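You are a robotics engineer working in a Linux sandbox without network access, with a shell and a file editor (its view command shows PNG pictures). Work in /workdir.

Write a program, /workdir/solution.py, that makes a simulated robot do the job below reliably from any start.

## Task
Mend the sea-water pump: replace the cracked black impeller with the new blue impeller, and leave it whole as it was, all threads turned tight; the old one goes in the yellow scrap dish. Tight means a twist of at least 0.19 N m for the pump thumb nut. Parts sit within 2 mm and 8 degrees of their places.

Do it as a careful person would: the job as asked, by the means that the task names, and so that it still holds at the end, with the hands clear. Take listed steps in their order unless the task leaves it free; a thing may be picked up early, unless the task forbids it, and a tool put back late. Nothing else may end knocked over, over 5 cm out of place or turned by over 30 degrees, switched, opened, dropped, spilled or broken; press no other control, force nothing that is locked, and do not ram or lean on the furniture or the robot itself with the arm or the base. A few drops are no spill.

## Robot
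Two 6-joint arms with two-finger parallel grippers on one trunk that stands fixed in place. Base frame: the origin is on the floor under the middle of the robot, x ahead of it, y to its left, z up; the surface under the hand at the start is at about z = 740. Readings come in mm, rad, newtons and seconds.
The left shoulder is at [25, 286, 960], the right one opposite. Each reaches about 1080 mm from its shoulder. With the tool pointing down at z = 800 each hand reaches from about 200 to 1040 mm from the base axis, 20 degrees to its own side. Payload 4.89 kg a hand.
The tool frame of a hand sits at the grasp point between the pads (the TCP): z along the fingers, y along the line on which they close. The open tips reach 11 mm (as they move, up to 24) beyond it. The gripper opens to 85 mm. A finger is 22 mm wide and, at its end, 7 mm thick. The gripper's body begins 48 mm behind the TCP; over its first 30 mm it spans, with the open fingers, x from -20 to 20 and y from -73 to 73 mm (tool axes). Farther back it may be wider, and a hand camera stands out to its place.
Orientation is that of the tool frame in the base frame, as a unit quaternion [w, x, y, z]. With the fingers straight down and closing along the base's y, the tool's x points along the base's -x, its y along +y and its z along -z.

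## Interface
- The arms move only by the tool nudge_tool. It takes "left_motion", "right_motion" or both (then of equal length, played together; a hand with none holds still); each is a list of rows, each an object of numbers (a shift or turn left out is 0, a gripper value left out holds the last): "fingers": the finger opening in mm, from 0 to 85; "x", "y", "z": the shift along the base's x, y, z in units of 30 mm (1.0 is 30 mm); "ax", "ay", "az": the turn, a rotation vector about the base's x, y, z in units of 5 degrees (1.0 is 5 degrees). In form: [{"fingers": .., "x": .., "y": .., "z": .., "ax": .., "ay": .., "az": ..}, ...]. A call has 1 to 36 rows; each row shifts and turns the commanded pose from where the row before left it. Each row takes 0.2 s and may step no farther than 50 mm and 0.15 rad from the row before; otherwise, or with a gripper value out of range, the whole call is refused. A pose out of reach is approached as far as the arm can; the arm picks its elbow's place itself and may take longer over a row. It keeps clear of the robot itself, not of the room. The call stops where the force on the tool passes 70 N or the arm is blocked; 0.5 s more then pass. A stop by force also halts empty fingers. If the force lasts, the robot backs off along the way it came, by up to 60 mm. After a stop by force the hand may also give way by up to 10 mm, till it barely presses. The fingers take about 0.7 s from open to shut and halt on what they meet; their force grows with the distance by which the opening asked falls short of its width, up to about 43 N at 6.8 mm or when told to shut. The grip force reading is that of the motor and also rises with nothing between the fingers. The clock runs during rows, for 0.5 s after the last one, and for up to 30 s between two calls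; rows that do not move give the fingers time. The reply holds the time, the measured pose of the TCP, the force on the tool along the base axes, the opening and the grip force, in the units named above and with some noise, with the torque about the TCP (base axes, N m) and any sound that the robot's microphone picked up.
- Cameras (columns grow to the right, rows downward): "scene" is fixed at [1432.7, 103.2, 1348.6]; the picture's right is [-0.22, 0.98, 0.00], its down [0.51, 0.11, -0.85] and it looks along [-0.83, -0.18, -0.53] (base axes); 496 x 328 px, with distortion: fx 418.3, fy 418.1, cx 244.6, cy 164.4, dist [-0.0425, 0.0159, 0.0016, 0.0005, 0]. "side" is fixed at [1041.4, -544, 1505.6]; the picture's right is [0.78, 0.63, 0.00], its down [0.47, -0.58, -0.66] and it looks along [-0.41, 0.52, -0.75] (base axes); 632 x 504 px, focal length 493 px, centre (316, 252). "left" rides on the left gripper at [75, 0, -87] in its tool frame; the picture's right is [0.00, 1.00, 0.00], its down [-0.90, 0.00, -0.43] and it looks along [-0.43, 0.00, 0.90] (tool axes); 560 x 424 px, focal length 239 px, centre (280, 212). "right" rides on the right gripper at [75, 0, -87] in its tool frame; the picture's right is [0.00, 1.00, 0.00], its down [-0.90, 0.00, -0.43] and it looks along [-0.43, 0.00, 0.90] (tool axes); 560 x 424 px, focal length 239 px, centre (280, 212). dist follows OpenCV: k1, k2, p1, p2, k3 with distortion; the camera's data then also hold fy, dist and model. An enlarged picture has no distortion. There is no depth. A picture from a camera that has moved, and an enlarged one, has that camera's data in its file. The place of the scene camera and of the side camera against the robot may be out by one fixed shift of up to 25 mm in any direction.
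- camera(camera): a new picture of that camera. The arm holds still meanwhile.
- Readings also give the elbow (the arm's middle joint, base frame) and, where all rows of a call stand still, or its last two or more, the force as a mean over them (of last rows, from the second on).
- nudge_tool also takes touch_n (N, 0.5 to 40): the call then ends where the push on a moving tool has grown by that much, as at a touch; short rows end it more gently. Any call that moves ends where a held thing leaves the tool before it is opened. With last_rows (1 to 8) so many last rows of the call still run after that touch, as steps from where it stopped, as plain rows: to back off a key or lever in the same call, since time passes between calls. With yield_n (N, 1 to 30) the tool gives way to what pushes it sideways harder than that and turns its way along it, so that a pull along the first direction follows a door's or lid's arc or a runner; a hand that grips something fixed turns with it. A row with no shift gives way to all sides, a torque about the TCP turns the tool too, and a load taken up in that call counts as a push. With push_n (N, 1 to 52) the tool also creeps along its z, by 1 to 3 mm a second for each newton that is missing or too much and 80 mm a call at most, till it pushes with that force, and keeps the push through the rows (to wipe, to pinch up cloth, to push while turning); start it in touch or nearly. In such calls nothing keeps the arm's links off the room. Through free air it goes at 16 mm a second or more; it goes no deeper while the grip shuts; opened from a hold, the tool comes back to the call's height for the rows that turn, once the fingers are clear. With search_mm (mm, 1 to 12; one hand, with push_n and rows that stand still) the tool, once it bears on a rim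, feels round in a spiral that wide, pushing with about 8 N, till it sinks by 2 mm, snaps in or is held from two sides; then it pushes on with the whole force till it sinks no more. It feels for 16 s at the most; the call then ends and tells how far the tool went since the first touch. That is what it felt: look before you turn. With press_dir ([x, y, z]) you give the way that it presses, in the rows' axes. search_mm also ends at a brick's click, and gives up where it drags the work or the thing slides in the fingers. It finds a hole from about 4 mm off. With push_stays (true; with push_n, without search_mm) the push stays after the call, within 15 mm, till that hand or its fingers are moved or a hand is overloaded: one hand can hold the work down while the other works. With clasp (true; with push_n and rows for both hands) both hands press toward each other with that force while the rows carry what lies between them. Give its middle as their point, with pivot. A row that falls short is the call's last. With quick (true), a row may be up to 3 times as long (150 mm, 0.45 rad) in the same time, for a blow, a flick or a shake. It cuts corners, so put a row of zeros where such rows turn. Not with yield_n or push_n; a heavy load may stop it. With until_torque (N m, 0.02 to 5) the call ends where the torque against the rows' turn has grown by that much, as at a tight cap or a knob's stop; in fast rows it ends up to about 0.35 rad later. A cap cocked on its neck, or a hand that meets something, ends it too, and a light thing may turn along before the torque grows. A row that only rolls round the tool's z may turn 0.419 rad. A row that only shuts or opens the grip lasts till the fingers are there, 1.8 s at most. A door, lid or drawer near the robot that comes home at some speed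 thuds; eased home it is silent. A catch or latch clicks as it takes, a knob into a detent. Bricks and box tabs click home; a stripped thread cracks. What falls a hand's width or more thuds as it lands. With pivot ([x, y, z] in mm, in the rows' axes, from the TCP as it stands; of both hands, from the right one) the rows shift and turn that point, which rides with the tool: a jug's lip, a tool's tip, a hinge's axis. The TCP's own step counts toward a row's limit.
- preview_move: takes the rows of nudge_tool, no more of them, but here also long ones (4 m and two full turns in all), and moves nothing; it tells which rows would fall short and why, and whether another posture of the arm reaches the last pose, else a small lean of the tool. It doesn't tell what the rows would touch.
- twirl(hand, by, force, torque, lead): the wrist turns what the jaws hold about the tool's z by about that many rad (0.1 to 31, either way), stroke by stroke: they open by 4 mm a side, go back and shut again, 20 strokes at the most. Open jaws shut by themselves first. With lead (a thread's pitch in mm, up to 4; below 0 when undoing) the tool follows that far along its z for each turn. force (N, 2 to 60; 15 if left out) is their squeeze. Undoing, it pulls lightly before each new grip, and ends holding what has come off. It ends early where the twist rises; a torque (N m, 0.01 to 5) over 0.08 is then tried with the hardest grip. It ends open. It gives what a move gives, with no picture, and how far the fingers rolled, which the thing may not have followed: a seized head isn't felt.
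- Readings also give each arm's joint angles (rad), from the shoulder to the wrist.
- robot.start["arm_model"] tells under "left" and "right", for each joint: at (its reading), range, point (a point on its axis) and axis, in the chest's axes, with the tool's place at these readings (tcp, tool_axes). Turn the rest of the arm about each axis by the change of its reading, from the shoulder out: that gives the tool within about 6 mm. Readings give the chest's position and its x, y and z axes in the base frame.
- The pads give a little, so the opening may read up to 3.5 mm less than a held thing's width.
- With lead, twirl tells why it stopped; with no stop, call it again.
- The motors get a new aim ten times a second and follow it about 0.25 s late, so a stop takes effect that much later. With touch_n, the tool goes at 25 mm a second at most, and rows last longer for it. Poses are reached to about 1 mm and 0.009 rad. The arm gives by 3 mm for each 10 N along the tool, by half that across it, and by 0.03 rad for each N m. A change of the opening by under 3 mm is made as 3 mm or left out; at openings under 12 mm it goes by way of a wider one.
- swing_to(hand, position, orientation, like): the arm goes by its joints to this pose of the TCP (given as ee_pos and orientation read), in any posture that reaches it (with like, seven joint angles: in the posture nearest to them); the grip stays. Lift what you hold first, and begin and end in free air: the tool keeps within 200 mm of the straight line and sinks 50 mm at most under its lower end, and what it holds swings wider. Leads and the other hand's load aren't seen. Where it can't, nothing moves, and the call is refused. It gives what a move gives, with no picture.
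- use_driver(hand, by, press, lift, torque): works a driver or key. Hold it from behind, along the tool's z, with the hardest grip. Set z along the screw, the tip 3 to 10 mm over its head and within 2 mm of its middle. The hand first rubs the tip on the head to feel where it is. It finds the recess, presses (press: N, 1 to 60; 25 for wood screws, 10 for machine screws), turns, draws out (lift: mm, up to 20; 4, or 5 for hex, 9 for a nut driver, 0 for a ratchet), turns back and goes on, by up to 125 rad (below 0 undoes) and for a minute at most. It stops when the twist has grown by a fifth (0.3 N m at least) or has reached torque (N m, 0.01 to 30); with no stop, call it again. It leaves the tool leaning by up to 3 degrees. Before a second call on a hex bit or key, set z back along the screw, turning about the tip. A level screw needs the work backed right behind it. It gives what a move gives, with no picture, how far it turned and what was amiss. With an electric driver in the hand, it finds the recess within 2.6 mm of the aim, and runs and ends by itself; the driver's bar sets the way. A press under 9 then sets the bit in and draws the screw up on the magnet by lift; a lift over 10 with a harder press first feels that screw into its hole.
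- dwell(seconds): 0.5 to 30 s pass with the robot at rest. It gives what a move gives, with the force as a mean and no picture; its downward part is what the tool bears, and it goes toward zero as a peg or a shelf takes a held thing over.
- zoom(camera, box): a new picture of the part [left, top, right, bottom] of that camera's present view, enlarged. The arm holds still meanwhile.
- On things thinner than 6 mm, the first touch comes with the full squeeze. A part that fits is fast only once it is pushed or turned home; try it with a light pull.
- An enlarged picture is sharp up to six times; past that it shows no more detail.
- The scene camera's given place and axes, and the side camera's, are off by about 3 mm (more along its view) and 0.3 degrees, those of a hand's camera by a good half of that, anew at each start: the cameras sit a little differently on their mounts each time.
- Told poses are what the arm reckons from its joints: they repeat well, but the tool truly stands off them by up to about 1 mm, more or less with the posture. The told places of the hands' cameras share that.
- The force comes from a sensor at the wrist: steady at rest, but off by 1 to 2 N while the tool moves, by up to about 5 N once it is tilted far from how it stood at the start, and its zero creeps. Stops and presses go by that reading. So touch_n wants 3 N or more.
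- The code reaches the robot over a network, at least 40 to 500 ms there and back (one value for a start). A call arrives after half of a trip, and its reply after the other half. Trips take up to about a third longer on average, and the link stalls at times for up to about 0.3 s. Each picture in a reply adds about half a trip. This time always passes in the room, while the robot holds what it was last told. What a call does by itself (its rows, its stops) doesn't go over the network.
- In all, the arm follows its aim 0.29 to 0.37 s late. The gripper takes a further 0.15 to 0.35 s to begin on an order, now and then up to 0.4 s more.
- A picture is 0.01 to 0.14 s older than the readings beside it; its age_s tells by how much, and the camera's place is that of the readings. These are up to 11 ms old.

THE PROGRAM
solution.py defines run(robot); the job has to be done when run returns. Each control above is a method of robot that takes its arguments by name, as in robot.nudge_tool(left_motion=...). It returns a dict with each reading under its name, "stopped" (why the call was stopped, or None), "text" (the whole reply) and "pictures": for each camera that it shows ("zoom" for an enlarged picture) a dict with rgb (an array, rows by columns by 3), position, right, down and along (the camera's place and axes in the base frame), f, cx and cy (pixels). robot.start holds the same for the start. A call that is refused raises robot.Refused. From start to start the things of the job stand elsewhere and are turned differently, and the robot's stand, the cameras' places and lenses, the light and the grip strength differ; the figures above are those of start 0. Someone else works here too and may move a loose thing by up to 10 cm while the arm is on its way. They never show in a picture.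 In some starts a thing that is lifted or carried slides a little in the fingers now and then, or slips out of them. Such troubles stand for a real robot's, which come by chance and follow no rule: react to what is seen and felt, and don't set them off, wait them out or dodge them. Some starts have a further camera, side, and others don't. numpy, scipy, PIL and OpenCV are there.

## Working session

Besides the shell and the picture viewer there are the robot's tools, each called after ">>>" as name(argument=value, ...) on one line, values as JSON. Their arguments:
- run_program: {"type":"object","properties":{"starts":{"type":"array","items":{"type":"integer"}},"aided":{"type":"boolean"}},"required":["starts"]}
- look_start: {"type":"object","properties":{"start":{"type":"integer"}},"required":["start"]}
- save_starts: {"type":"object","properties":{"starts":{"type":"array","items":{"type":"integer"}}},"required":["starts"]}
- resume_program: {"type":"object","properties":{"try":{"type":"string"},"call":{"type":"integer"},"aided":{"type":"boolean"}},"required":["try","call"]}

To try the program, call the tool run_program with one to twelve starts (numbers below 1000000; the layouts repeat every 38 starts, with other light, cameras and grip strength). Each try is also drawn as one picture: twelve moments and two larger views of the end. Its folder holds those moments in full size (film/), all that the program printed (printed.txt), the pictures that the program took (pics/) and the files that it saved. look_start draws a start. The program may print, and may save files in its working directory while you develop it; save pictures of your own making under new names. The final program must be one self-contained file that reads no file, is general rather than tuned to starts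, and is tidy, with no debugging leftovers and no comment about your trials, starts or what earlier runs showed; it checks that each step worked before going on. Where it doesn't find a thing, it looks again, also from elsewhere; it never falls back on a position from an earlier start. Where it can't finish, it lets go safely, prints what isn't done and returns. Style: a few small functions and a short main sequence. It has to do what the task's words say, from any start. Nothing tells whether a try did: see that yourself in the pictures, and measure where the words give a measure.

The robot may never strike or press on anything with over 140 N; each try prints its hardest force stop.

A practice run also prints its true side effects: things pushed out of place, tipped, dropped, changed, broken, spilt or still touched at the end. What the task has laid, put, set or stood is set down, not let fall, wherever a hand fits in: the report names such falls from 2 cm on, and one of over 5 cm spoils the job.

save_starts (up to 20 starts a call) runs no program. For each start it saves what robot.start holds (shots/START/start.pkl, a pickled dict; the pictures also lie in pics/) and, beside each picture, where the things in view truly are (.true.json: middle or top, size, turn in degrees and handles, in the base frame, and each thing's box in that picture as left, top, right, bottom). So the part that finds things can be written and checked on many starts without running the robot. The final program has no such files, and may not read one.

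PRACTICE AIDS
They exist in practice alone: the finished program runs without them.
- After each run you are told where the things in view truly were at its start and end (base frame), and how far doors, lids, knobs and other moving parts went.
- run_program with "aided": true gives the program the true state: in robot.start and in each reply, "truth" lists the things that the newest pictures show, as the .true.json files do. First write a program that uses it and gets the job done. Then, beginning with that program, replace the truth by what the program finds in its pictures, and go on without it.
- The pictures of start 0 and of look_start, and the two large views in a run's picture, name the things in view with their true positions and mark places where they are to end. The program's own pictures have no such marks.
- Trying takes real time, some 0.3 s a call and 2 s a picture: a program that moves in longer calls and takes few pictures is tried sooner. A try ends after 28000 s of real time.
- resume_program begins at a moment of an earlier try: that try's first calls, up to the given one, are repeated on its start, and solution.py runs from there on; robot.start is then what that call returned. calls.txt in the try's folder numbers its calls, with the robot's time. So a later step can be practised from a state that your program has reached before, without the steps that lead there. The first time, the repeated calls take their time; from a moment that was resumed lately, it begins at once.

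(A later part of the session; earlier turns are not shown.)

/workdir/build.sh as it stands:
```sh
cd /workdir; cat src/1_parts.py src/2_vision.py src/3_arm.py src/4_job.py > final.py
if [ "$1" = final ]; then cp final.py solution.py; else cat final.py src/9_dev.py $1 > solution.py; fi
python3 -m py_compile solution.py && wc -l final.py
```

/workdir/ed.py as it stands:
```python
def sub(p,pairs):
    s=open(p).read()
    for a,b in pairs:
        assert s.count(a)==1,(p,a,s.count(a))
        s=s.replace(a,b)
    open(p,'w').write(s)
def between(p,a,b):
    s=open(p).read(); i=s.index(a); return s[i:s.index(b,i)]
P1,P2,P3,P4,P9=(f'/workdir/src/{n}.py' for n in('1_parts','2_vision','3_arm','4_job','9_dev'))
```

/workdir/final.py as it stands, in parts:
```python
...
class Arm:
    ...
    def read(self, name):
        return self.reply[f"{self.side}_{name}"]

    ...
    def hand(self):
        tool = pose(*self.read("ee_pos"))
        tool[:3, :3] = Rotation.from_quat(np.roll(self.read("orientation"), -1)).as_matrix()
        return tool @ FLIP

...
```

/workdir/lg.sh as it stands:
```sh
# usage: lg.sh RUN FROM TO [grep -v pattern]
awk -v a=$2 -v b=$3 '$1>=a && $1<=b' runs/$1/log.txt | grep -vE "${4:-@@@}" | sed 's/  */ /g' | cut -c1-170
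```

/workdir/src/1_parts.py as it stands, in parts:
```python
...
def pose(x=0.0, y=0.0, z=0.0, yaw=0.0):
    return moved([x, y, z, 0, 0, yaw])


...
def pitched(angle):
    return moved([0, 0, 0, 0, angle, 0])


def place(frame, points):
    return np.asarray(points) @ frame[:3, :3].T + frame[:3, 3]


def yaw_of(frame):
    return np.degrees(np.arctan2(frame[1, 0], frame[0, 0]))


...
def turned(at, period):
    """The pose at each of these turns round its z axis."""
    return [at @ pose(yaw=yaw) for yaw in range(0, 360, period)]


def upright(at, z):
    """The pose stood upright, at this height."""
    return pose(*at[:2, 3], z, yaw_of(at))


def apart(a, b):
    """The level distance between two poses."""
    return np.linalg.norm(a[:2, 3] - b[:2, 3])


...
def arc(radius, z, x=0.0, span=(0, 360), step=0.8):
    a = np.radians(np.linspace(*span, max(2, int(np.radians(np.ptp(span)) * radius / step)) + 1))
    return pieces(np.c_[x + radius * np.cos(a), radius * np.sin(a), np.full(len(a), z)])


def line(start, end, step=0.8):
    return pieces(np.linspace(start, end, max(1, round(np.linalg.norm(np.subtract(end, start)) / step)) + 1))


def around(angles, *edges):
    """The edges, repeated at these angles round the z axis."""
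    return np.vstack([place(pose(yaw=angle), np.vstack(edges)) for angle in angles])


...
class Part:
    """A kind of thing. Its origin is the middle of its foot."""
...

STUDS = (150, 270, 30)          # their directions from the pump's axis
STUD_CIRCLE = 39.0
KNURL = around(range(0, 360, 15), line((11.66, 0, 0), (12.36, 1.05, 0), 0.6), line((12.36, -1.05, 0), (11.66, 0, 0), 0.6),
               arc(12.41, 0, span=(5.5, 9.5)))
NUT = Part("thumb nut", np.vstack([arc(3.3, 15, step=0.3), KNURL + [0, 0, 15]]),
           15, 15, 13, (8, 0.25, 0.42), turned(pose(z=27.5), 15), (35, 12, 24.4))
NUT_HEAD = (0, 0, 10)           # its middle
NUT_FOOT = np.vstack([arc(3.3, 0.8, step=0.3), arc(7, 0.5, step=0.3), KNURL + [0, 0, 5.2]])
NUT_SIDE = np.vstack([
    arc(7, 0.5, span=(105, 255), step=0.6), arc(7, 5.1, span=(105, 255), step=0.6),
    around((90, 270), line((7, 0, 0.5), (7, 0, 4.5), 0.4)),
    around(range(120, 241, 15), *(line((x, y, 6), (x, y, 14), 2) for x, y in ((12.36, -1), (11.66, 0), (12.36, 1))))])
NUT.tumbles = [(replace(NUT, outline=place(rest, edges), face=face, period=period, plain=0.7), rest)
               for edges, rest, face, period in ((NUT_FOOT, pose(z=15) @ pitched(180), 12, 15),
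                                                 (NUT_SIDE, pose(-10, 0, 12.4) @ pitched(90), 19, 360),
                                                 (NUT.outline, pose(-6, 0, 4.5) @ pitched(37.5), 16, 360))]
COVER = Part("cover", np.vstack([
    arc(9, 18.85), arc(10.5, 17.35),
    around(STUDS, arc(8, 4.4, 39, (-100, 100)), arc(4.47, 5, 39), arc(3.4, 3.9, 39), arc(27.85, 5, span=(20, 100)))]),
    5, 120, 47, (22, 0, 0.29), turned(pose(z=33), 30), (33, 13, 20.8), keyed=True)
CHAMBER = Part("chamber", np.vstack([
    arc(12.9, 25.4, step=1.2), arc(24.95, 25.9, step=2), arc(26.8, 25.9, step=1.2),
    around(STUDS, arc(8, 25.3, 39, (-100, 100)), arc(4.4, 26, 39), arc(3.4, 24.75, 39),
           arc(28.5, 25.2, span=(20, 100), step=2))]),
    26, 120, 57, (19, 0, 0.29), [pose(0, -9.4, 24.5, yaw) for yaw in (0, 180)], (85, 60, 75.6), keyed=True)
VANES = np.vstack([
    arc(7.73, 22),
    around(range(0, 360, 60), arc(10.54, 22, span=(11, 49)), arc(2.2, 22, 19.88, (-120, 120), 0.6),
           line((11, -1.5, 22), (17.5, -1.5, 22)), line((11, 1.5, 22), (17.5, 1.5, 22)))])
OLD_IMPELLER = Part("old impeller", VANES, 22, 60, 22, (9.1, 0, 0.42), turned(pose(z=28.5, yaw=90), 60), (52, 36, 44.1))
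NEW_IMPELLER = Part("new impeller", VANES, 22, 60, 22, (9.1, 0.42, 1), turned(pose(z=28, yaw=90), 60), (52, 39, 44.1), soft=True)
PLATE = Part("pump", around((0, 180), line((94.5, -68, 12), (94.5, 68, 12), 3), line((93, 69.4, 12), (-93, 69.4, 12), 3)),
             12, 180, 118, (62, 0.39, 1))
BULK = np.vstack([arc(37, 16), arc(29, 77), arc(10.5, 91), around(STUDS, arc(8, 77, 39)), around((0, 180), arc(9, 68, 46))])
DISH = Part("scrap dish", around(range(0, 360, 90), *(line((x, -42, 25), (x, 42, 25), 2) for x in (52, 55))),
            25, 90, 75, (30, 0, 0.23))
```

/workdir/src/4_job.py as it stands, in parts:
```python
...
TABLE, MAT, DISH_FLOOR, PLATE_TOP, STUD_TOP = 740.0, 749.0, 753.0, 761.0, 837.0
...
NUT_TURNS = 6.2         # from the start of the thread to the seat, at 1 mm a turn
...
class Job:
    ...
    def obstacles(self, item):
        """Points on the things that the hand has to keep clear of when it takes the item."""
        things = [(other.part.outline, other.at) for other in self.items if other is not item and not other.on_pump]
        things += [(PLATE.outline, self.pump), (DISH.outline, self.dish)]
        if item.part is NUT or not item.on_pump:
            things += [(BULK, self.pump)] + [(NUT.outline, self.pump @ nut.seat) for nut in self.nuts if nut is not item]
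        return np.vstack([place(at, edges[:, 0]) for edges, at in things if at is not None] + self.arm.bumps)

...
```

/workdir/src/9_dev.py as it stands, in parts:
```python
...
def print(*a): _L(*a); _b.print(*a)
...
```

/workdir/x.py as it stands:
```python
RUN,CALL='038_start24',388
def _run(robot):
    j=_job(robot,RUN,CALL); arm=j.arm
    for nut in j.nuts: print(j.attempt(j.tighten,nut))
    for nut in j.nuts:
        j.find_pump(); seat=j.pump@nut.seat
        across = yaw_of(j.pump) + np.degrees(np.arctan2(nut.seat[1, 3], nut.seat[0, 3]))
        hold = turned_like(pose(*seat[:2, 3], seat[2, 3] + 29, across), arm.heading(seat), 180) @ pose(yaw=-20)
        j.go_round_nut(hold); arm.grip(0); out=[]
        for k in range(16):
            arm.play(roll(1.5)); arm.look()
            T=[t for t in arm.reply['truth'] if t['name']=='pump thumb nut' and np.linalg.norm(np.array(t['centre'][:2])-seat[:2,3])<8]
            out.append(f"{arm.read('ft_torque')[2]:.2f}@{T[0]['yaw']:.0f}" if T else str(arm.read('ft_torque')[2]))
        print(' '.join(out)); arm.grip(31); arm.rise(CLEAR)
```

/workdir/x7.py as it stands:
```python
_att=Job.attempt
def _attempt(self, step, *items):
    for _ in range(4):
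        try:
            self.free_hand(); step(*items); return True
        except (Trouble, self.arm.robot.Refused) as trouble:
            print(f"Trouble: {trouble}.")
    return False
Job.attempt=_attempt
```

```bash
cd /workdir && for s in 30 34 17 25 22; do echo == $s; n=$(grep -m1 -E "Trouble: (a part|the thumb nut is not in)" runs/038_start$s/log.txt | awk '{print $1}'); sh lg.sh 038_start$s $((n-2)) $((n+22)) '^ *[0-9]+ +[0-9.]+ +\. |match pump|find pump|find_pump|lift_off|best_hold|> ' | head -24; done
```

```text
== 30
 226 517.9 < grasp None 
 227 519.5 Trouble: a part slipped out of the fingers.
 236 536.7 TRUE pump cover (737, 25, 759, -180, 0)
 236 536.7 < grasp None 
 237 538.6 TRUE pump cover (737, 25, 866, -180, 0)
 237 538.6 < pick_up None held <-0.2 0.0 -33.8 y-0.1 t0.2>
 238 541.0 TRUE pump cover (865, -106, 867, -180, 0)
 240 543.2 TRUE pump cover (845, -106, 866, -180, 0)
 241 544.3 TRUE pump cover (845, -106, 859, -180, 0)
 242 544.3 < check_hold None held <-0.1 -1.0 -33.4 y-0.1 t0.1>
 243 546.4 TRUE pump cover (845, -105, 854, -180, 0)
 244 547.5 TRUE pump cover (845, -105, 848, -180, 0)
 245 550.8 TRUE pump cover (845, -105, 830, -180, 0)
 245 550.8 < lower 0.34 
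 247 553.7 < install None 
== 34
 352 832.2 < grasp None 
 353 834.0 TRUE pump thumb nut (814, 185, 756, 107, 0)
 353 834.0 Trouble: a part slipped out of the fingers.
 362 852.0 < grasp None 
 363 854.0 TRUE pump thumb nut (814, 185, 871, 107, 0)
 363 854.0 < pick_up None held <-0.1 0.0 -27.5 y-0.6 t0.2>
 364 856.0 TRUE pump thumb nut (863, 55, 870, 107, 0)
 366 858.6 TRUE pump thumb nut (810, 75, 870, 92, 0)
 367 859.9 TRUE pump thumb nut (811, 75, 856, 92, 0)
 368 859.9 TRUE pump thumb nut (844, 16, 833, 91, 0)
 368 859.9 TRUE pump thumb nut (878, 75, 833, 66, 0)
 368 859.9 < check_hold None held <-0.0 0.7 -26.8 y-0.9 t0.3>
 369 861.8 TRUE pump thumb nut (810, 75, 851, 92, 0)
 370 863.2 TRUE pump thumb nut (811, 75, 847, 92, 0)
 371 865.3 TRUE pump thumb nut (811, 75, 839, 92, 0)
 371 865.3 < lower 1.63 
 372 869.0 TRUE pump thumb nut (811, 75, 839, -61, 0)
 374 878.1 TRUE pump thumb nut (811, 75, 838, -21, 0)
 375 879.7 TRUE pump thumb nut (844, 16, 833, 91, 0)
 375 879.7 TRUE pump thumb nut (878, 74, 833, 66, 0)
== 17
 290 614.3 < grasp None 
 291 616.2 TRUE pump thumb nut (812, 30, 756, 46, 0)
 291 616.2 Trouble: a part slipped out of the fingers.
 299 631.3 < grasp None 
 300 633.2 TRUE pump thumb nut (812, 31, 870, 45, 0)
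 300 633.2 < pick_up None held <0.2 0.0 -27.8 y-1.6 t0.1>
 301 635.0 TRUE pump thumb nut (814, -94, 870, 45, 0)
 303 637.0 TRUE pump thumb nut (794, -132, 870, 62, 0)
 303 637.0 TRUE pump thumb nut (770, 35, 756, 85, 0)
 304 638.2 TRUE pump thumb nut (794, -132, 856, 62, 0)
 304 638.2 TRUE pump thumb nut (828, -75, 833, 81, 0)
 305 638.2 < check_hold None held <0.5 0.7 -27.8 y-1.4 t0.2>
 306 639.6 TRUE pump thumb nut (794, -134, 851, 62, 0)
 307 640.6 TRUE pump thumb nut (794, -133, 847, 62, 0)
 308 642.5 TRUE pump thumb nut (794, -134, 839, 62, 0)
 308 642.5 < lower 1.00 
 309 645.8 TRUE pump thumb nut (794, -134, 839, -103, 0)
 309 645.8 TRUE pump thumb nut (770, 35, 756, 85, 0)
 311 655.2 TRUE pump thumb nut (794, -134, 838, -63, 0)
 311 655.2 TRUE pump thumb nut (828, -75, 833, 81, 0)
== 25
 74 208.2 TRUE pump thumb nut (795, -134, 870, -100, 1)
 74 208.2 TRUE pump thumb nut (829, -75, 833, -180, 0)
 74 208.2 TRUE pump thumb nut (778, 36, 756, 83, 0)
 74 208.2 < pick_up None held <0.1 -0.1 -28.2 y0.0 t0.2>
 75 212.7 TRUE pump thumb nut (609, 34, 870, 89, 1)
 76 214.6 TRUE pump thumb nut (609, 34, 756, 65, 0)
 76 214.6 Trouble: a part slipped out of the fingers.
 87 235.3 < grasp None 
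 88 237.3 TRUE pump thumb nut (609, 34, 870, 66, 0)
 88 237.3 < pick_up None held <0.8 -0.0 -27.2 y3.6 t0.4>
 89 239.9 TRUE pump thumb nut (812, 26, 870, 62, 0)
 90 241.5 TRUE pump thumb nut (812, 26, 791, 62, 0)
 90 241.5 TRUE pump thumb nut (829, -75, 833, -180, 0)
 90 241.5 TRUE pump thumb nut (778, 36, 756, 83, 0)
 91 243.7 TRUE pump thumb nut (812, 26, 766, 62, 0)
 92 246.2 TRUE pump thumb nut (812, 26, 757, 62, 0)
 92 246.2 < lower 0.00 
 94 250.1 < set_down None 
 96 252.0 < take_off None 
== 22
 246 478.8 TRUE pump thumb nut (654, 42, 756, 83, 0)
 247 480.3 TRUE pump thumb nut (696, 84, 756, 85, 0)
 247 480.3 < grasp None 
 247 480.3 Trouble: the thumb nut is not in the fingers.
 262 517.3 < grasp None 
 263 519.0 TRUE pump thumb nut (654, 42, 870, 83, 0)
 263 519.0 TRUE pump thumb nut (765, 84, 756, 78, 0)
 263 519.0 < pick_up None held <0.1 0.0 -27.2 y6.0 t0.3>
 264 521.1 TRUE pump thumb nut (815, -45, 870, 83, 0)
 266 523.2 TRUE pump thumb nut (828, -26, 870, 107, 0)
 267 524.1 TRUE pump thumb nut (828, -26, 857, 107, 0)
 268 524.1 < check_hold None held <0.4 0.5 -27.6 y6.0 t0.4>
 269 525.4 TRUE pump thumb nut (829, -27, 851, 107, 0)
```

```bash
cd /workdir && sh build.sh && awk 'length>120{print FILENAME":"FNR": "length": "$0}' src/[1-4]*.py; python3 -m pyflakes final.py 2>&1 | head
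```

```text
1008 final.py
src/1_parts.py:120: 122: KNURL = around(range(0, 360, 15), line((11.66, 0, 0), (12.36, 1.05, 0), 0.6), line((12.36, -1.05, 0), (11.66, 0, 0), 0.6),
src/1_parts.py:148: 129: NEW_IMPELLER = Part("new impeller", VANES, 22, 60, 22, (9.1, 0.42, 1), turned(pose(z=28, yaw=90), 60), (52, 39, 44.1), soft=True)
src/1_parts.py:149: 122: PLATE = Part("pump", around((0, 180), line((94.5, -68, 12), (94.5, 68, 12), 3), line((93, 69.4, 12), (-93, 69.4, 12), 3)),
src/1_parts.py:151: 124: BULK = np.vstack([arc(37, 16), arc(29, 77), arc(10.5, 91), around(STUDS, arc(8, 77, 39)), around((0, 180), arc(9, 68, 46))])
src/4_job.py:76: 121:         return [z for z, off in ((MAT, max(off_mat, -off_plate)), (PLATE_TOP, off_plate), (TABLE, -off_mat)) if off < 10]
src/4_job.py:88: 122:                     fresh = at[1, 3] > y - 135 and all(apart(at, other) > 18 for other in known)    # short of the leaflet
src/4_job.py:237: 121:             things += [(BULK, self.pump)] + [(NUT.outline, self.pump @ nut.seat) for nut in self.nuts if nut is not item]
src/4_job.py:427: 121:                 nut.held = np.linalg.inv(arm.hand) @ pose(*arm.hand[:2, 3], seat[2, 3] + NUT_TURNS + 1, yaw_of(arm.hand))
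python3.13: No module named pyflakes
```

```bash
cd /workdir && cp -r src src_v6 && python3 - <<'EOF'
from ed import *
s=open(P1).read(); i=s.index('STUDS = (150')
new='''STUDS = (150, 270, 30)          # their directions from the pump's axis
STUD_CIRCLE = 39.0
NUT_HEAD = (0, 0, 10)           # the middle of a nut's knurled head
KNURL = around(range(0, 360, 15), line((12.36, -1.05, 0), (11.66, 0, 0), 0.6),
               line((11.66, 0, 0), (12.36, 1.05, 0), 0.6), arc(12.41, 0, span=(5.5, 9.5)))
NUT_TOP = np.vstack([arc(3.3, 15, step=0.3), KNURL + [0, 0, 15]])
NUT_FOOT = np.vstack([arc(3.3, 0.8, step=0.3), arc(7, 0.5, step=0.3), KNURL + [0, 0, 5.2]])
NUT_SIDE = np.vstack([
    arc(7, 0.5, span=(105, 255), step=0.6), arc(7, 5.1, span=(105, 255), step=0.6),
    around((90, 270), line((7, 0, 0.5), (7, 0, 4.5), 0.4)),
    around(range(120, 241, 15), *(line((x, y, 6), (x, y, 14), 2) for x, y in ((12.36, -1), (11.66, 0), (12.36, 1))))])
COVER_TOP = np.vstack([
    arc(9, 18.85), arc(10.5, 17.35),
    around(STUDS, arc(8, 4.4, STUD_CIRCLE, (-100, 100)), arc(4.47, 5, STUD_CIRCLE), arc(3.4, 3.9, STUD_CIRCLE),
           arc(27.85, 5, span=(20, 100)))])
CHAMBER_TOP = np.vstack([
    arc(12.9, 25.4, step=1.2), arc(24.95, 25.9, step=2), arc(26.8, 25.9, step=1.2),
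    around(STUDS, arc(8, 25.3, STUD_CIRCLE, (-100, 100)), arc(4.4, 26, STUD_CIRCLE), arc(3.4, 24.75, STUD_CIRCLE),
           arc(28.5, 25.2, span=(20, 100), step=2))])
VANES = np.vstack([
    arc(7.73, 22),
    around(range(0, 360, 60), arc(10.54, 22, span=(11, 49)), arc(2.2, 22, 19.88, (-120, 120), 0.6),
           line((11, -1.5, 22), (17.5, -1.5, 22)), line((11, 1.5, 22), (17.5, 1.5, 22)))])
PLATE_RIM = around((0, 180), line((94.5, -68, 12), (94.5, 68, 12), 3), line((93, 69.4, 12), (-93, 69.4, 12), 3))
DISH_RIM = around(range(0, 360, 90), *(line((x, -42, 25), (x, 42, 25), 2) for x in (52, 55)))
PUMP_BULK = np.vstack([arc(37, 16), arc(29, 77), arc(10.5, 91), around(STUDS, arc(8, 77, STUD_CIRCLE)),
                       around((0, 180), arc(9, 68, 46))])

NUT = Part("thumb nut", NUT_TOP, face=15, period=15, radius=13, colour=(8, 0.25, 0.42),
           holds=turned(pose(z=27.5), 15), fingers=(35, 12, 24.4))
NUT.tumbles = [(replace(NUT, outline=place(rest, edges), face=face, period=period, plain=0.7), rest)
               for edges, rest, face, period in ((NUT_FOOT, pose(z=15) @ pitched(180), 12, 15),
                                                 (NUT_SIDE, pose(-10, 0, 12.4) @ pitched(90), 19, 360),
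                                                 (NUT_TOP, pose(-6, 0, 4.5) @ pitched(37.5), 16, 360))]
COVER = Part("cover", COVER_TOP, face=5, period=120, radius=47, colour=(22, 0, 0.29),
             holds=turned(pose(z=33), 30), fingers=(33, 13, 20.8), keyed=True)
CHAMBER = Part("chamber", CHAMBER_TOP, face=26, period=120, radius=57, colour=(19, 0, 0.29),
               holds=[pose(0, -9.4, 24.5, yaw) for yaw in (0, 180)], fingers=(85, 60, 75.6), keyed=True)
OLD_IMPELLER = Part("old impeller", VANES, face=22, period=60, radius=22, colour=(9.1, 0, 0.42),
                    holds=turned(pose(z=28.5, yaw=90), 60), fingers=(52, 36, 44.1))
NEW_IMPELLER = Part("new impeller", VANES, face=22, period=60, radius=22, colour=(9.1, 0.42, 1),
                    holds=turned(pose(z=28, yaw=90), 60), fingers=(52, 39, 44.1), soft=True)
PLATE = Part("pump", PLATE_RIM, face=12, period=180, radius=118, colour=(62, 0.39, 1))
DISH = Part("scrap dish", DISH_RIM, face=25, period=90, radius=75, colour=(30, 0, 0.23))
'''
open(P1,'w').write(s[:i]+new)
sub(P4,[
('''        return [z for z, off in ((MAT, max(off_mat, -off_plate)), (PLATE_TOP, off_plate), (TABLE, -off_mat)) if off < 10]
''','''        beside = {MAT: max(off_mat, -off_plate), PLATE_TOP: off_plate, TABLE: -off_mat}
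        return [z for z in beside if beside[z] < 10]
'''),
('''                    fresh = at[1, 3] > y - 135 and all(apart(at, other) > 18 for other in known)    # short of the leaflet
                    if fresh and share > (0.52 if part is PLATE else 0.22):
''','''                    fresh, clear_of_leaflet = all(apart(at, other) > 18 for other in known), at[1, 3] > y - 135
                    if fresh and clear_of_leaflet and share > (0.52 if part is PLATE else 0.22):
'''),
('''            things += [(BULK, self.pump)] + [(NUT.outline, self.pump @ nut.seat) for nut in self.nuts if nut is not item]
''','''            things += [(PUMP_BULK, self.pump)]
            things += [(NUT_TOP, self.pump @ nut.seat) for nut in self.nuts if nut is not item]
'''),
('''                nut.held = np.linalg.inv(arm.hand) @ pose(*arm.hand[:2, 3], seat[2, 3] + NUT_TURNS + 1, yaw_of(arm.hand))
''','''                nut.held = np.linalg.inv(arm.hand) @ upright(arm.hand, seat[2, 3] + NUT_TURNS + 1)
'''),
('(PLATE.outline, self.pump), (DISH.outline, self.dish)','(PLATE_RIM, self.pump), (DISH_RIM, self.dish)'),
])
a={};b={}
exec(open('src_v6/1_parts.py').read(),a); exec(open(P1).read(),b)
import numpy as np
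for n in 'NUT COVER CHAMBER OLD_IMPELLER NEW_IMPELLER PLATE DISH'.split():
    for k,v in vars(a[n]).items():
        w=getattr(b[n],k)
        if k=='outline': ok=np.allclose(np.sort(v.ravel()),np.sort(w.ravel()))
        elif k=='holds': ok=v is w or np.allclose(v,w)
        elif k=='tumbles': ok=len(v)==len(w)
        else: ok=v==w
        if not ok: print(n,k)
print(np.allclose(a['BULK'],b['PUMP_BULK']))
EOF
sh build.sh; awk 'length>120{print FILENAME":"FNR": "length": "$0}' src/[1-4]*.py
```

```text
True
1017 final.py
```

>>> run_program(starts=[140,141,142,143,144,145,146,147,148,149,150,151])

```text
start 140: the program ran to its end; ended at 911 s after 425 calls; force stops 0; side effects: none; picture: runs/042_start140/film.png
truly, at the start (base frame, mm): new blue impeller middle [630.0, 113.0, 760.0], turned 143.0 degrees; pump chamber middle [795.0, -54.0, 808.0], turned 180.0 degrees; pump cover middle [795.0, -54.0, 830.0], turned 180.0 degrees; pump thumb nut middle [795.0, -84.0, 833.0], turned 180.0 degrees; pump thumb nut middle [829.0, -26.0, 833.0], turned 180.0 degrees; pump thumb nut middle [761.0, -26.0, 833.0], turned 180.0 degrees; yellow scrap dish inside top [495.0, -40.0, 753.0], turned 180.0 degrees; pump leaflet middle [766.0, -326.0, 873.0], turned -174.0 degrees; yellow scrap dish middle [495.0, -40.0, 761.0], turned 180.0 degrees; pump pedestal middle [795.0, -45.0, 793.0], turned 180.0 degrees; pump kit board middle [795.0, -20.0, 744.0], turned 180.0 degrees
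truly, at the end (base frame, mm): new blue impeller middle [796.0, -45.0, 806.0], turned 120.0 degrees; pump chamber middle [795.0, -55.0, 808.0], turned 180.0 degrees; pump cover middle [796.0, -55.0, 830.0], turned 180.0 degrees; pump thumb nut middle [796.0, -84.0, 833.0], turned 82.0 degrees; pump thumb nut middle [830.0, -26.0, 833.0], turned 61.0 degrees; pump thumb nut middle [762.0, -26.0, 833.0], turned 67.0 degrees; cracked black impeller middle [496.0, -39.0, 764.0], turned 180.0 degrees; yellow scrap dish inside top [496.0, -40.0, 753.0], turned 180.0 degrees; yellow scrap dish middle [496.0, -40.0, 761.0], turned 180.0 degrees
The pump is mended.

start 141: the program ran to its end; ended at 1132 s after 496 calls; force stops 0; side effects: none; picture: runs/042_start141/film.png
truly, at the start (base frame, mm): new blue impeller middle [747.0, 14.0, 760.0], turned -112.0 degrees; pump chamber middle [895.0, -104.0, 808.0], turned 180.0 degrees; pump cover middle [895.0, -104.0, 830.0], turned 180.0 degrees; pump thumb nut middle [895.0, -134.0, 833.0], turned 180.0 degrees; pump thumb nut middle [929.0, -76.0, 833.0], turned 180.0 degrees; pump thumb nut middle [861.0, -76.0, 833.0], turned 180.0 degrees; yellow scrap dish inside top [595.0, -90.0, 753.0], turned 180.0 degrees; pump leaflet middle [769.0, -371.0, 873.0], turned -175.0 degrees; yellow scrap dish middle [595.0, -90.0, 761.0], turned 180.0 degrees
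truly, at the end (base frame, mm): new blue impeller middle [896.0, -94.0, 806.0], turned 0.0 degrees; pump chamber middle [896.0, -103.0, 808.0], turned -180.0 degrees; pump cover middle [896.0, -104.0, 830.0], turned -180.0 degrees; pump thumb nut middle [896.0, -133.0, 833.0], turned 86.0 degrees; pump thumb nut middle [930.0, -74.0, 833.0], turned 54.0 degrees; pump thumb nut middle [862.0, -75.0, 833.0], turned 69.0 degrees; cracked black impeller middle [594.0, -88.0, 764.0], turned -120.0 degrees; yellow scrap dish inside top [594.0, -90.0, 753.0], turned 180.0 degrees; yellow scrap dish middle [594.0, -90.0, 761.0], turned 180.0 degrees
Trouble: the cover has slid in the fingers.
The pump is mended.

start 142: the program ran to its end; ended at 921 s after 483 calls; force stops 0; side effects: none; picture: runs/042_start142/film.png
truly, at the start (base frame, mm): new blue impeller middle [588.0, 181.0, 760.0], turned 25.0 degrees; pump chamber middle [795.0, -4.0, 808.0], turned 180.0 degrees; pump cover middle [795.0, -4.0, 830.0], turned 180.0 degrees; pump thumb nut middle [795.0, -34.0, 833.0], turned 180.0 degrees; pump thumb nut middle [829.0, 24.0, 833.0], turned 180.0 degrees; pump thumb nut middle [761.0, 24.0, 833.0], turned 180.0 degrees; yellow scrap dish inside top [495.0, 10.0, 753.0], turned 180.0 degrees; pump leaflet middle [862.0, -258.0, 873.0], turned 178.0 degrees; yellow scrap dish middle [495.0, 10.0, 761.0], turned 180.0 degrees; pump pedestal middle [795.0, 5.0, 793.0], turned 180.0 degrees; pump kit board middle [795.0, 30.0, 744.0], turned 180.0 degrees
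truly, at the end (base frame, mm): new blue impeller middle [796.0, 5.0, 806.0], turned -1.0 degrees; pump chamber middle [795.0, -4.0, 808.0], turned 180.0 degrees; pump cover middle [796.0, -5.0, 830.0], turned 180.0 degrees; pump thumb nut middle [795.0, -34.0, 833.0], turned 98.0 degrees; pump thumb nut middle [829.0, 25.0, 833.0], turned 43.0 degrees; pump thumb nut middle [762.0, 25.0, 833.0], turned 68.0 degrees; cracked black impeller middle [497.0, 10.0, 764.0], turned 180.0 degrees; yellow scrap dish inside top [495.0, 10.0, 753.0], turned 180.0 degrees; yellow scrap dish middle [495.0, 10.0, 761.0], turned 180.0 degrees
Trouble: a part slipped out of the fingers.
Trouble: a part slipped out of the fingers.
Trouble: a part slipped out of the fingers.
Trouble: a part slipped out of the fingers.
The pump is mended.

start 143: the program ran to its end; ended at 908 s after 463 calls; force stops 0; side effects: none; picture: runs/042_start143/film.png
truly, at the start (base frame, mm): new blue impeller middle [550.0, 46.0, 760.0], turned -55.0 degrees; pump chamber middle [795.0, -104.0, 808.0], turned 180.0 degrees; pump cover middle [795.0, -104.0, 830.0], turned 180.0 degrees; pump thumb nut middle [795.0, -134.0, 833.0], turned 180.0 degrees; pump thumb nut middle [829.0, -76.0, 833.0], turned 180.0 degrees; pump thumb nut middle [761.0, -76.0, 833.0], turned 180.0 degrees; yellow scrap dish inside top [495.0, -90.0, 753.0], turned 180.0 degrees; pump leaflet middle [756.0, -369.0, 873.0], turned -179.0 degrees; yellow scrap dish middle [495.0, -90.0, 761.0], turned 180.0 degrees
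truly, at the end (base frame, mm): new blue impeller middle [793.0, -95.0, 806.0], turned 60.0 degrees; pump chamber middle [793.0, -104.0, 808.0], turned 180.0 degrees; pump cover middle [794.0, -105.0, 830.0], turned 180.0 degrees; pump thumb nut middle [794.0, -134.0, 833.0], turned 65.0 degrees; pump thumb nut middle [828.0, -75.0, 833.0], turned -30.0 degrees; pump thumb nut middle [760.0, -75.0, 833.0], turned 65.0 degrees; cracked black impeller middle [494.0, -89.0, 764.0], turned -120.0 degrees; yellow scrap dish inside top [494.0, -90.0, 753.0], turned 180.0 degrees; yellow scrap dish middle [494.0, -90.0, 761.0], turned 180.0 degrees
Trouble: a part slipped out of the fingers.
Trouble: the new impeller has moved.
The pump is mended.

start 144: the simulator could not run this start; take another

start 145: the program ran to its end; ended at 954 s after 450 calls; force stops 0; side effects: none; picture: runs/042_start145/film.png
truly, at the start (base frame, mm): new blue impeller middle [600.0, 115.0, 760.0], turned -52.0 degrees; pump chamber middle [795.0, -4.0, 808.0], turned 180.0 degrees; pump cover middle [795.0, -4.0, 830.0], turned 180.0 degrees; pump thumb nut middle [795.0, -34.0, 833.0], turned 180.0 degrees; pump thumb nut middle [829.0, 24.0, 833.0], turned 180.0 degrees; pump thumb nut middle [761.0, 24.0, 833.0], turned 180.0 degrees; yellow scrap dish inside top [495.0, 10.0, 753.0], turned 180.0 degrees; pump leaflet middle [753.0, -251.0, 873.0], turned 180.0 degrees; yellow scrap dish middle [495.0, 10.0, 761.0], turned 180.0 degrees
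truly, at the end (base frame, mm): new blue impeller middle [796.0, 5.0, 806.0], turned -60.0 degrees; pump chamber middle [796.0, -4.0, 808.0], turned 179.0 degrees; pump cover middle [796.0, -5.0, 830.0], turned 180.0 degrees; pump thumb nut middle [796.0, -34.0, 833.0], turned 85.0 degrees; pump thumb nut middle [830.0, 25.0, 833.0], turned 66.0 degrees; pump thumb nut middle [762.0, 25.0, 833.0], turned 85.0 degrees; cracked black impeller middle [498.0, 9.0, 764.0], turned -180.0 degrees; yellow scrap dish inside top [496.0, 10.0, 753.0], turned 180.0 degrees; yellow scrap dish middle [496.0, 10.0, 761.0], turned 180.0 degrees
truly, parts that move: blue mailer left front ear turns from 90 (shut) to 0 (open) degrees: -0 at the start, -0 to -0 on the way, -0 at the end; blue mailer front wall turns from 90 (shut) to 0 (open) degrees: 0 at the start, 0 to 0 on the way, 0 at the end; blue mailer right front ear turns from 90 (shut) to 0 (open) degrees: -0 at the start, -0 to -0 on the way, -0 at the end
Trouble: the thumb nut is not in the fingers.
The pump is mended.

start 146: the program ran to its end; ended at 1004 s after 439 calls; force stops 0; side effects: none; picture: runs/042_start146/film.png
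truly, at the start (base frame, mm): new blue impeller middle [722.0, -14.0, 760.0], turned 123.0 degrees; pump chamber middle [845.0, -154.0, 808.0], turned 180.0 degrees; pump cover middle [845.0, -154.0, 830.0], turned 180.0 degrees; pump thumb nut middle [845.0, -184.0, 833.0], turned 180.0 degrees; pump thumb nut middle [879.0, -126.0, 833.0], turned 180.0 degrees; pump thumb nut middle [811.0, -126.0, 833.0], turned 180.0 degrees; yellow scrap dish inside top [545.0, -140.0, 753.0], turned 180.0 degrees; pump leaflet middle [799.0, -413.0, 873.0], turned 178.0 degrees; yellow scrap dish middle [545.0, -140.0, 761.0], turned 180.0 degrees; pump pedestal middle [845.0, -145.0, 793.0], turned 180.0 degrees
truly, at the end (base frame, mm): new blue impeller middle [844.0, -146.0, 806.0], turned -180.0 degrees; pump chamber middle [844.0, -156.0, 808.0], turned -180.0 degrees; pump cover middle [845.0, -155.0, 830.0], turned -180.0 degrees; pump thumb nut middle [844.0, -185.0, 833.0], turned 84.0 degrees; pump thumb nut middle [878.0, -126.0, 833.0], turned 63.0 degrees; pump thumb nut middle [810.0, -126.0, 833.0], turned 65.0 degrees; cracked black impeller middle [544.0, -141.0, 764.0], turned 180.0 degrees; yellow scrap dish inside top [545.0, -141.0, 753.0], turned 180.0 degrees; yellow scrap dish middle [545.0, -141.0, 761.0], turned 180.0 degrees
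The pump is mended.

start 147: the program ran to its end; ended at 945 s after 441 calls; force stops 0; side effects: none; picture: runs/042_start147/film.png
truly, at the start (base frame, mm): new blue impeller middle [593.0, 123.0, 760.0], turned 162.0 degrees; pump chamber middle [795.0, 46.0, 808.0], turned 180.0 degrees; pump cover middle [795.0, 46.0, 830.0], turned 180.0 degrees; pump thumb nut middle [795.0, 16.0, 833.0], turned 180.0 degrees; pump thumb nut middle [829.0, 74.0, 833.0], turned 180.0 degrees; pump thumb nut middle [761.0, 74.0, 833.0], turned 180.0 degrees; yellow scrap dish inside top [495.0, 60.0, 753.0], turned 180.0 degrees; yellow scrap dish middle [495.0, 60.0, 761.0], turned 180.0 degrees; pump leaflet middle [837.0, -227.0, 873.0], turned 177.0 degrees
truly, at the end (base frame, mm): new blue impeller middle [796.0, 54.0, 806.0], turned 120.0 degrees; pump chamber middle [796.0, 45.0, 808.0], turned 180.0 degrees; pump cover middle [797.0, 45.0, 830.0], turned 180.0 degrees; pump thumb nut middle [796.0, 15.0, 833.0], turned 86.0 degrees; pump thumb nut middle [830.0, 74.0, 833.0], turned 46.0 degrees; pump thumb nut middle [763.0, 74.0, 833.0], turned 66.0 degrees; cracked black impeller middle [496.0, 58.0, 764.0], turned 180.0 degrees; yellow scrap dish inside top [496.0, 59.0, 753.0], turned 180.0 degrees; yellow scrap dish middle [496.0, 59.0, 761.0], turned 180.0 degrees
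The pump is mended.

start 148: the program ran to its end; ended at 979 s after 450 calls; force stops 0; side effects: none; picture: runs/042_start148/film.png
truly, at the start (base frame, mm): new blue impeller middle [633.0, 183.0, 760.0], turned -131.0 degrees; pump chamber middle [845.0, 46.0, 808.0], turned 180.0 degrees; pump cover middle [845.0, 46.0, 830.0], turned 180.0 degrees; pump thumb nut middle [845.0, 16.0, 833.0], turned 180.0 degrees; pump thumb nut middle [879.0, 74.0, 833.0], turned 180.0 degrees; pump thumb nut middle [811.0, 74.0, 833.0], turned 180.0 degrees; yellow scrap dish inside top [545.0, 60.0, 753.0], turned 180.0 degrees; yellow scrap dish middle [545.0, 60.0, 761.0], turned 180.0 degrees; pump leaflet middle [839.0, -223.0, 873.0], turned -176.0 degrees
truly, at the end (base frame, mm): new blue impeller middle [845.0, 54.0, 806.0], turned 180.0 degrees; pump chamber middle [845.0, 45.0, 808.0], turned -180.0 degrees; pump cover middle [845.0, 45.0, 830.0], turned 180.0 degrees; pump thumb nut middle [845.0, 15.0, 833.0], turned 86.0 degrees; pump thumb nut middle [879.0, 74.0, 833.0], turned 49.0 degrees; pump thumb nut middle [811.0, 74.0, 833.0], turned 69.0 degrees; cracked black impeller middle [544.0, 59.0, 764.0], turned 180.0 degrees; yellow scrap dish inside top [545.0, 60.0, 753.0], turned 180.0 degrees; yellow scrap dish middle [545.0, 60.0, 761.0], turned 180.0 degrees
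Trouble: a part slipped out of the fingers.
The pump is mended.

start 149: the program ran to its end; ended at 895 s after 427 calls; force stops 0; side effects: none; picture: runs/042_start149/film.png
truly, at the start (base frame, mm): new blue impeller middle [664.0, 4.0, 760.0], turned 86.0 degrees; pump chamber middle [795.0, -154.0, 808.0], turned 180.0 degrees; pump cover middle [795.0, -154.0, 830.0], turned -180.0 degrees; pump thumb nut middle [795.0, -184.0, 833.0], turned -180.0 degrees; pump thumb nut middle [829.0, -126.0, 833.0], turned -180.0 degrees; pump thumb nut middle [761.0, -126.0, 833.0], turned -180.0 degrees; yellow scrap dish inside top [495.0, -140.0, 753.0], turned -180.0 degrees; pump leaflet middle [796.0, -411.0, 873.0], turned 178.0 degrees; yellow scrap dish middle [495.0, -140.0, 761.0], turned -180.0 degrees; pump kit board middle [795.0, -120.0, 744.0], turned -180.0 degrees
truly, at the end (base frame, mm): new blue impeller middle [795.0, -144.0, 806.0], turned 120.0 degrees; pump chamber middle [796.0, -154.0, 808.0], turned 180.0 degrees; pump cover middle [795.0, -153.0, 830.0], turned -180.0 degrees; pump thumb nut middle [795.0, -183.0, 833.0], turned 85.0 degrees; pump thumb nut middle [829.0, -125.0, 833.0], turned 63.0 degrees; pump thumb nut middle [762.0, -125.0, 833.0], turned 66.0 degrees; cracked black impeller middle [495.0, -139.0, 764.0], turned -180.0 degrees; yellow scrap dish inside top [495.0, -139.0, 753.0], turned 180.0 degrees; yellow scrap dish middle [495.0, -139.0, 761.0], turned 180.0 degrees
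The pump is mended.

start 150: the program ran to its end; ended at 916 s after 458 calls; force stops 0; side effects: none; picture: runs/042_start150/film.png
truly, at the start (base frame, mm): new blue impeller middle [647.0, 128.0, 760.0], turned 25.0 degrees; pump chamber middle [795.0, 46.0, 808.0], turned 180.0 degrees; pump cover middle [795.0, 46.0, 830.0], turned 180.0 degrees; pump thumb nut middle [795.0, 16.0, 833.0], turned 180.0 degrees; pump thumb nut middle [829.0, 74.0, 833.0], turned 180.0 degrees; pump thumb nut middle [761.0, 74.0, 833.0], turned 180.0 degrees; yellow scrap dish inside top [495.0, 60.0, 753.0], turned 180.0 degrees; pump leaflet middle [815.0, -211.0, 873.0], turned -179.0 degrees; yellow scrap dish middle [495.0, 60.0, 761.0], turned 180.0 degrees; pump pedestal middle [795.0, 55.0, 793.0], turned 180.0 degrees; pump kit board middle [795.0, 80.0, 744.0], turned 180.0 degrees
truly, at the end (base frame, mm): new blue impeller middle [796.0, 54.0, 806.0], turned 0.0 degrees; pump chamber middle [795.0, 45.0, 808.0], turned -180.0 degrees; pump cover middle [796.0, 45.0, 830.0], turned 180.0 degrees; pump thumb nut middle [796.0, 15.0, 833.0], turned 67.0 degrees; pump thumb nut middle [829.0, 74.0, 833.0], turned 49.0 degrees; pump thumb nut middle [762.0, 74.0, 833.0], turned 65.0 degrees; cracked black impeller middle [496.0, 58.0, 764.0], turned -120.0 degrees; yellow scrap dish inside top [495.0, 59.0, 753.0], turned 180.0 degrees; yellow scrap dish middle [495.0, 59.0, 761.0], turned 180.0 degrees
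Trouble: the chamber has moved.
The pump is mended.

start 151: the program ran to its end; ended at 925 s after 441 calls; force stops 0; side effects: none; picture: runs/042_start151/film.png
truly, at the start (base frame, mm): new blue impeller middle [640.0, 46.0, 760.0], turned 179.0 degrees; pump chamber middle [845.0, -104.0, 808.0], turned 180.0 degrees; pump cover middle [845.0, -104.0, 830.0], turned 180.0 degrees; pump thumb nut middle [845.0, -134.0, 833.0], turned 180.0 degrees; pump thumb nut middle [879.0, -76.0, 833.0], turned 180.0 degrees; pump thumb nut middle [811.0, -76.0, 833.0], turned 180.0 degrees; yellow scrap dish inside top [545.0, -90.0, 753.0], turned 180.0 degrees; pump leaflet middle [859.0, -359.0, 873.0], turned 177.0 degrees; yellow scrap dish middle [545.0, -90.0, 761.0], turned 180.0 degrees; pump pedestal middle [845.0, -95.0, 793.0], turned 180.0 degrees
truly, at the end (base frame, mm): new blue impeller middle [844.0, -96.0, 806.0], turned 180.0 degrees; pump chamber middle [843.0, -105.0, 808.0], turned 180.0 degrees; pump cover middle [843.0, -106.0, 830.0], turned 180.0 degrees; pump thumb nut middle [843.0, -135.0, 833.0], turned 69.0 degrees; pump thumb nut middle [877.0, -77.0, 833.0], turned 55.0 degrees; pump thumb nut middle [809.0, -77.0, 833.0], turned 67.0 degrees; cracked black impeller middle [543.0, -91.0, 764.0], turned -120.0 degrees; yellow scrap dish inside top [544.0, -91.0, 753.0], turned 180.0 degrees; yellow scrap dish middle [544.0, -91.0, 761.0], turned 180.0 degrees
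truly, parts that move: blue mailer front wall turns from 90 (shut) to 0 (open) degrees: 0 at the start, 0 to 0 on the way, 0 at the end
The pump is mended.
```

View /workdir/runs/042_start145/film.png

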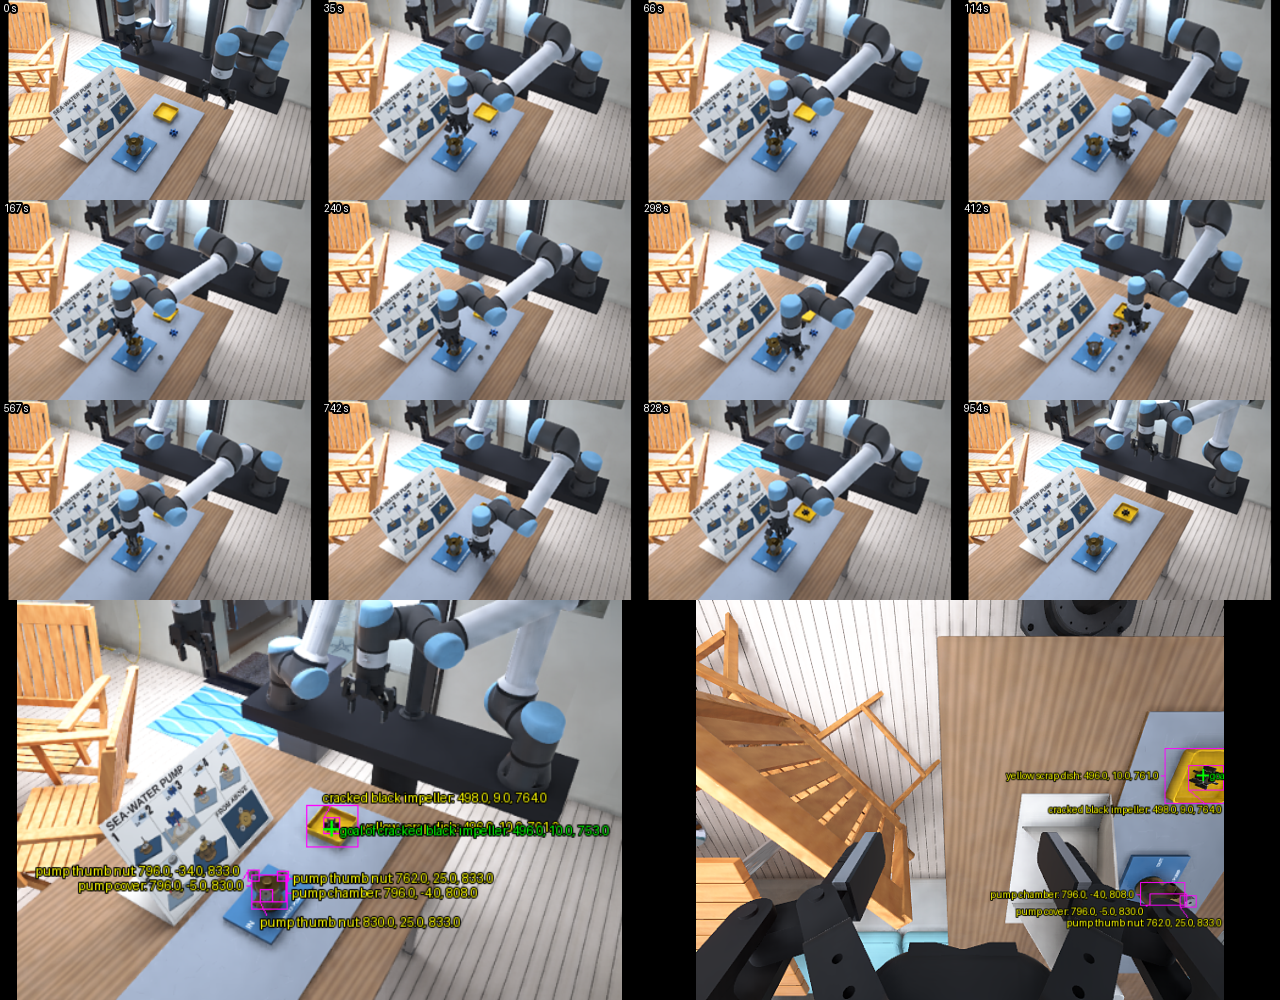

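```bash
cd /workdir; for s in 141 142 143 145 148 150; do echo == $s; grep -B4 -E "Trouble" runs/042_start$s/log.txt | grep -E "Trouble|STOP|> (pick_up|grasp|set_down|install|check)|match|< grasp" | sed 's/  */ /g' | cut -c1-150; done; grep -E "> (attempt|pick_up)|Trouble|< find <" runs/042_start142/log.txt | sed 's/  */ /g' | grep -B3 -A3 Trouble | cut -c1-100
```

```text
== 141
 262 614.9 > check_hold
 263 614.9 match cover r 4 (<852.5 -93.5 846.3 y116.1 t0.3> 0.59) 0.3s
 263 614.9 Trouble: the cover has slid in the fingers.
== 142
 77 193.9 . l 6 {'touch_n': 5} [697.0, 133.4, 788.7] y0.0 F[0.2, 0.4, -0.3] T0.01 w12.4 g0.0 STOP the held thing left the tool; the comman 
 77 193.9 Trouble: a part slipped out of the fingers.
 138 324.8 < grasp None 
 139 326.3 . l 4 {'touch_n': 30} [796.4, 5.6, 873.4] y0.0 F[0.4, 0.3, -0.5] T-0.03 w13.2 g0.1 STOP the held thing left the tool; the comman 
 139 326.3 Trouble: a part slipped out of the fingers.
 169 371.2 < grasp None 
 171 375.1 . l 2 [795.7, -3.8, 890.2] y-0.1 F[1.1, 0.0, -0.7] T-0.02 w60.0 g0.1 STOP the held thing left the tool; the comman 
 171 375.1 Trouble: a part slipped out of the fingers.
 290 551.0 < grasp None 
 291 552.6 . l 5 [696.9, 134.1, 888.3] y0.1 F[0.8, 1.1, -0.4] T-0.01 w12.4 g0.0 STOP the held thing left the tool; the comman 
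 291 552.6 Trouble: a part slipped out of the fingers.
== 143
 103 269.7 . r 3 {'touch_n': 30} [828.1, -75.5, 881.6] y175.0 F[-1.0, -0.9, 0.0] T-0.01 w11.6 g0.1 STOP the held thing left the tool; the comman 
 103 269.7 Trouble: a part slipped out of the fingers.
 196 411.1 match new impeller r 4 (None 0.00) 0.3s
 196 411.1 Trouble: the new impeller has moved.
== 145
 332 738.9 match thumb nut r 4 (<767.9 133.9 749.0 y11.6> 0.87) 0.1s
 334 743.3 < grasp None 
 334 743.3 Trouble: the thumb nut is not in the fingers.
== 148
 142 366.8 < grasp None 
 144 371.3 . l 2 [846.4, 45.0, 890.2] y0.3 F[0.0, 0.1, -0.6] T-0.03 w60.0 g0.1 STOP the held thing left the tool; the comman 
 144 371.3 Trouble: a part slipped out of the fingers.
== 150
 207 439.8 match chamber r 4 (<632.0 35.6 749.0 y18.5> 0.08) 0.3s
 207 439.8 Trouble: the chamber has moved.
 50 114.5 > attempt take_off thumb nut1
 52 118.1 > pick_up thumb nut1
 54 120.2 < find <796.3 5.8 749.0 y0.0> 
 77 193.9 Trouble: a part slipped out of the fingers.
 81 199.0 > pick_up thumb nut1
 83 200.9 < find <698.1 134.0 749.0 y-5.6> 
 97 226.1 < find <838.3 134.8 749.0 y0.5> 
--
 129 311.4 > attempt take_off cover
 131 314.6 > pick_up cover
 133 316.6 < find <796.5 5.8 749.0 y0.1> 
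 139 326.3 Trouble: a part slipped out of the fingers.
 143 330.4 > pick_up cover
 145 332.6 < find <796.6 5.7 749.0 y0.1> 
 160 357.7 < find <524.2 134.4 749.0 y0.6> 
 160 357.7 > attempt take_off chamber
 162 360.1 > pick_up chamber
 164 363.0 < find <796.4 5.6 749.0 y0.1> 
 171 375.1 Trouble: a part slipped out of the fingers.
 174 378.3 > pick_up chamber
 176 380.4 < find <796.5 5.7 749.0 y0.1> 
 191 403.4 < find <628.3 26.9 749.0 y0.0> 
--
 283 535.5 > attempt put_on thumb nut2
 283 535.5 > pick_up thumb nut2
 285 539.4 < find <697.8 134.0 749.0 y-4.2> 
 291 552.6 Trouble: a part slipped out of the fingers.
 292 553.9 > pick_up thumb nut2
 294 555.4 < find <697.0 134.4 749.0 y-6.8> 
 302 569.7 < find <796.5 5.8 749.0 y0.1> 
```

```bash
cd /workdir && (cat <<'EOF'
RUN,CALL='024_start20',185
DROPS=[('new','',None,0,0)]
DROPS+=[('chamber','pump chamber',xy,z,t) for xy,z,t in (((-6,3),885,0),((-2,-2),890,2),((3,1),890,0),((-1,3),880,4),((-100,10),890,0),((-15,5),890,0))]
EOF
cat x6.py x7.py) > x.py; sh build.sh x.py
```

```text
1017 final.py
```

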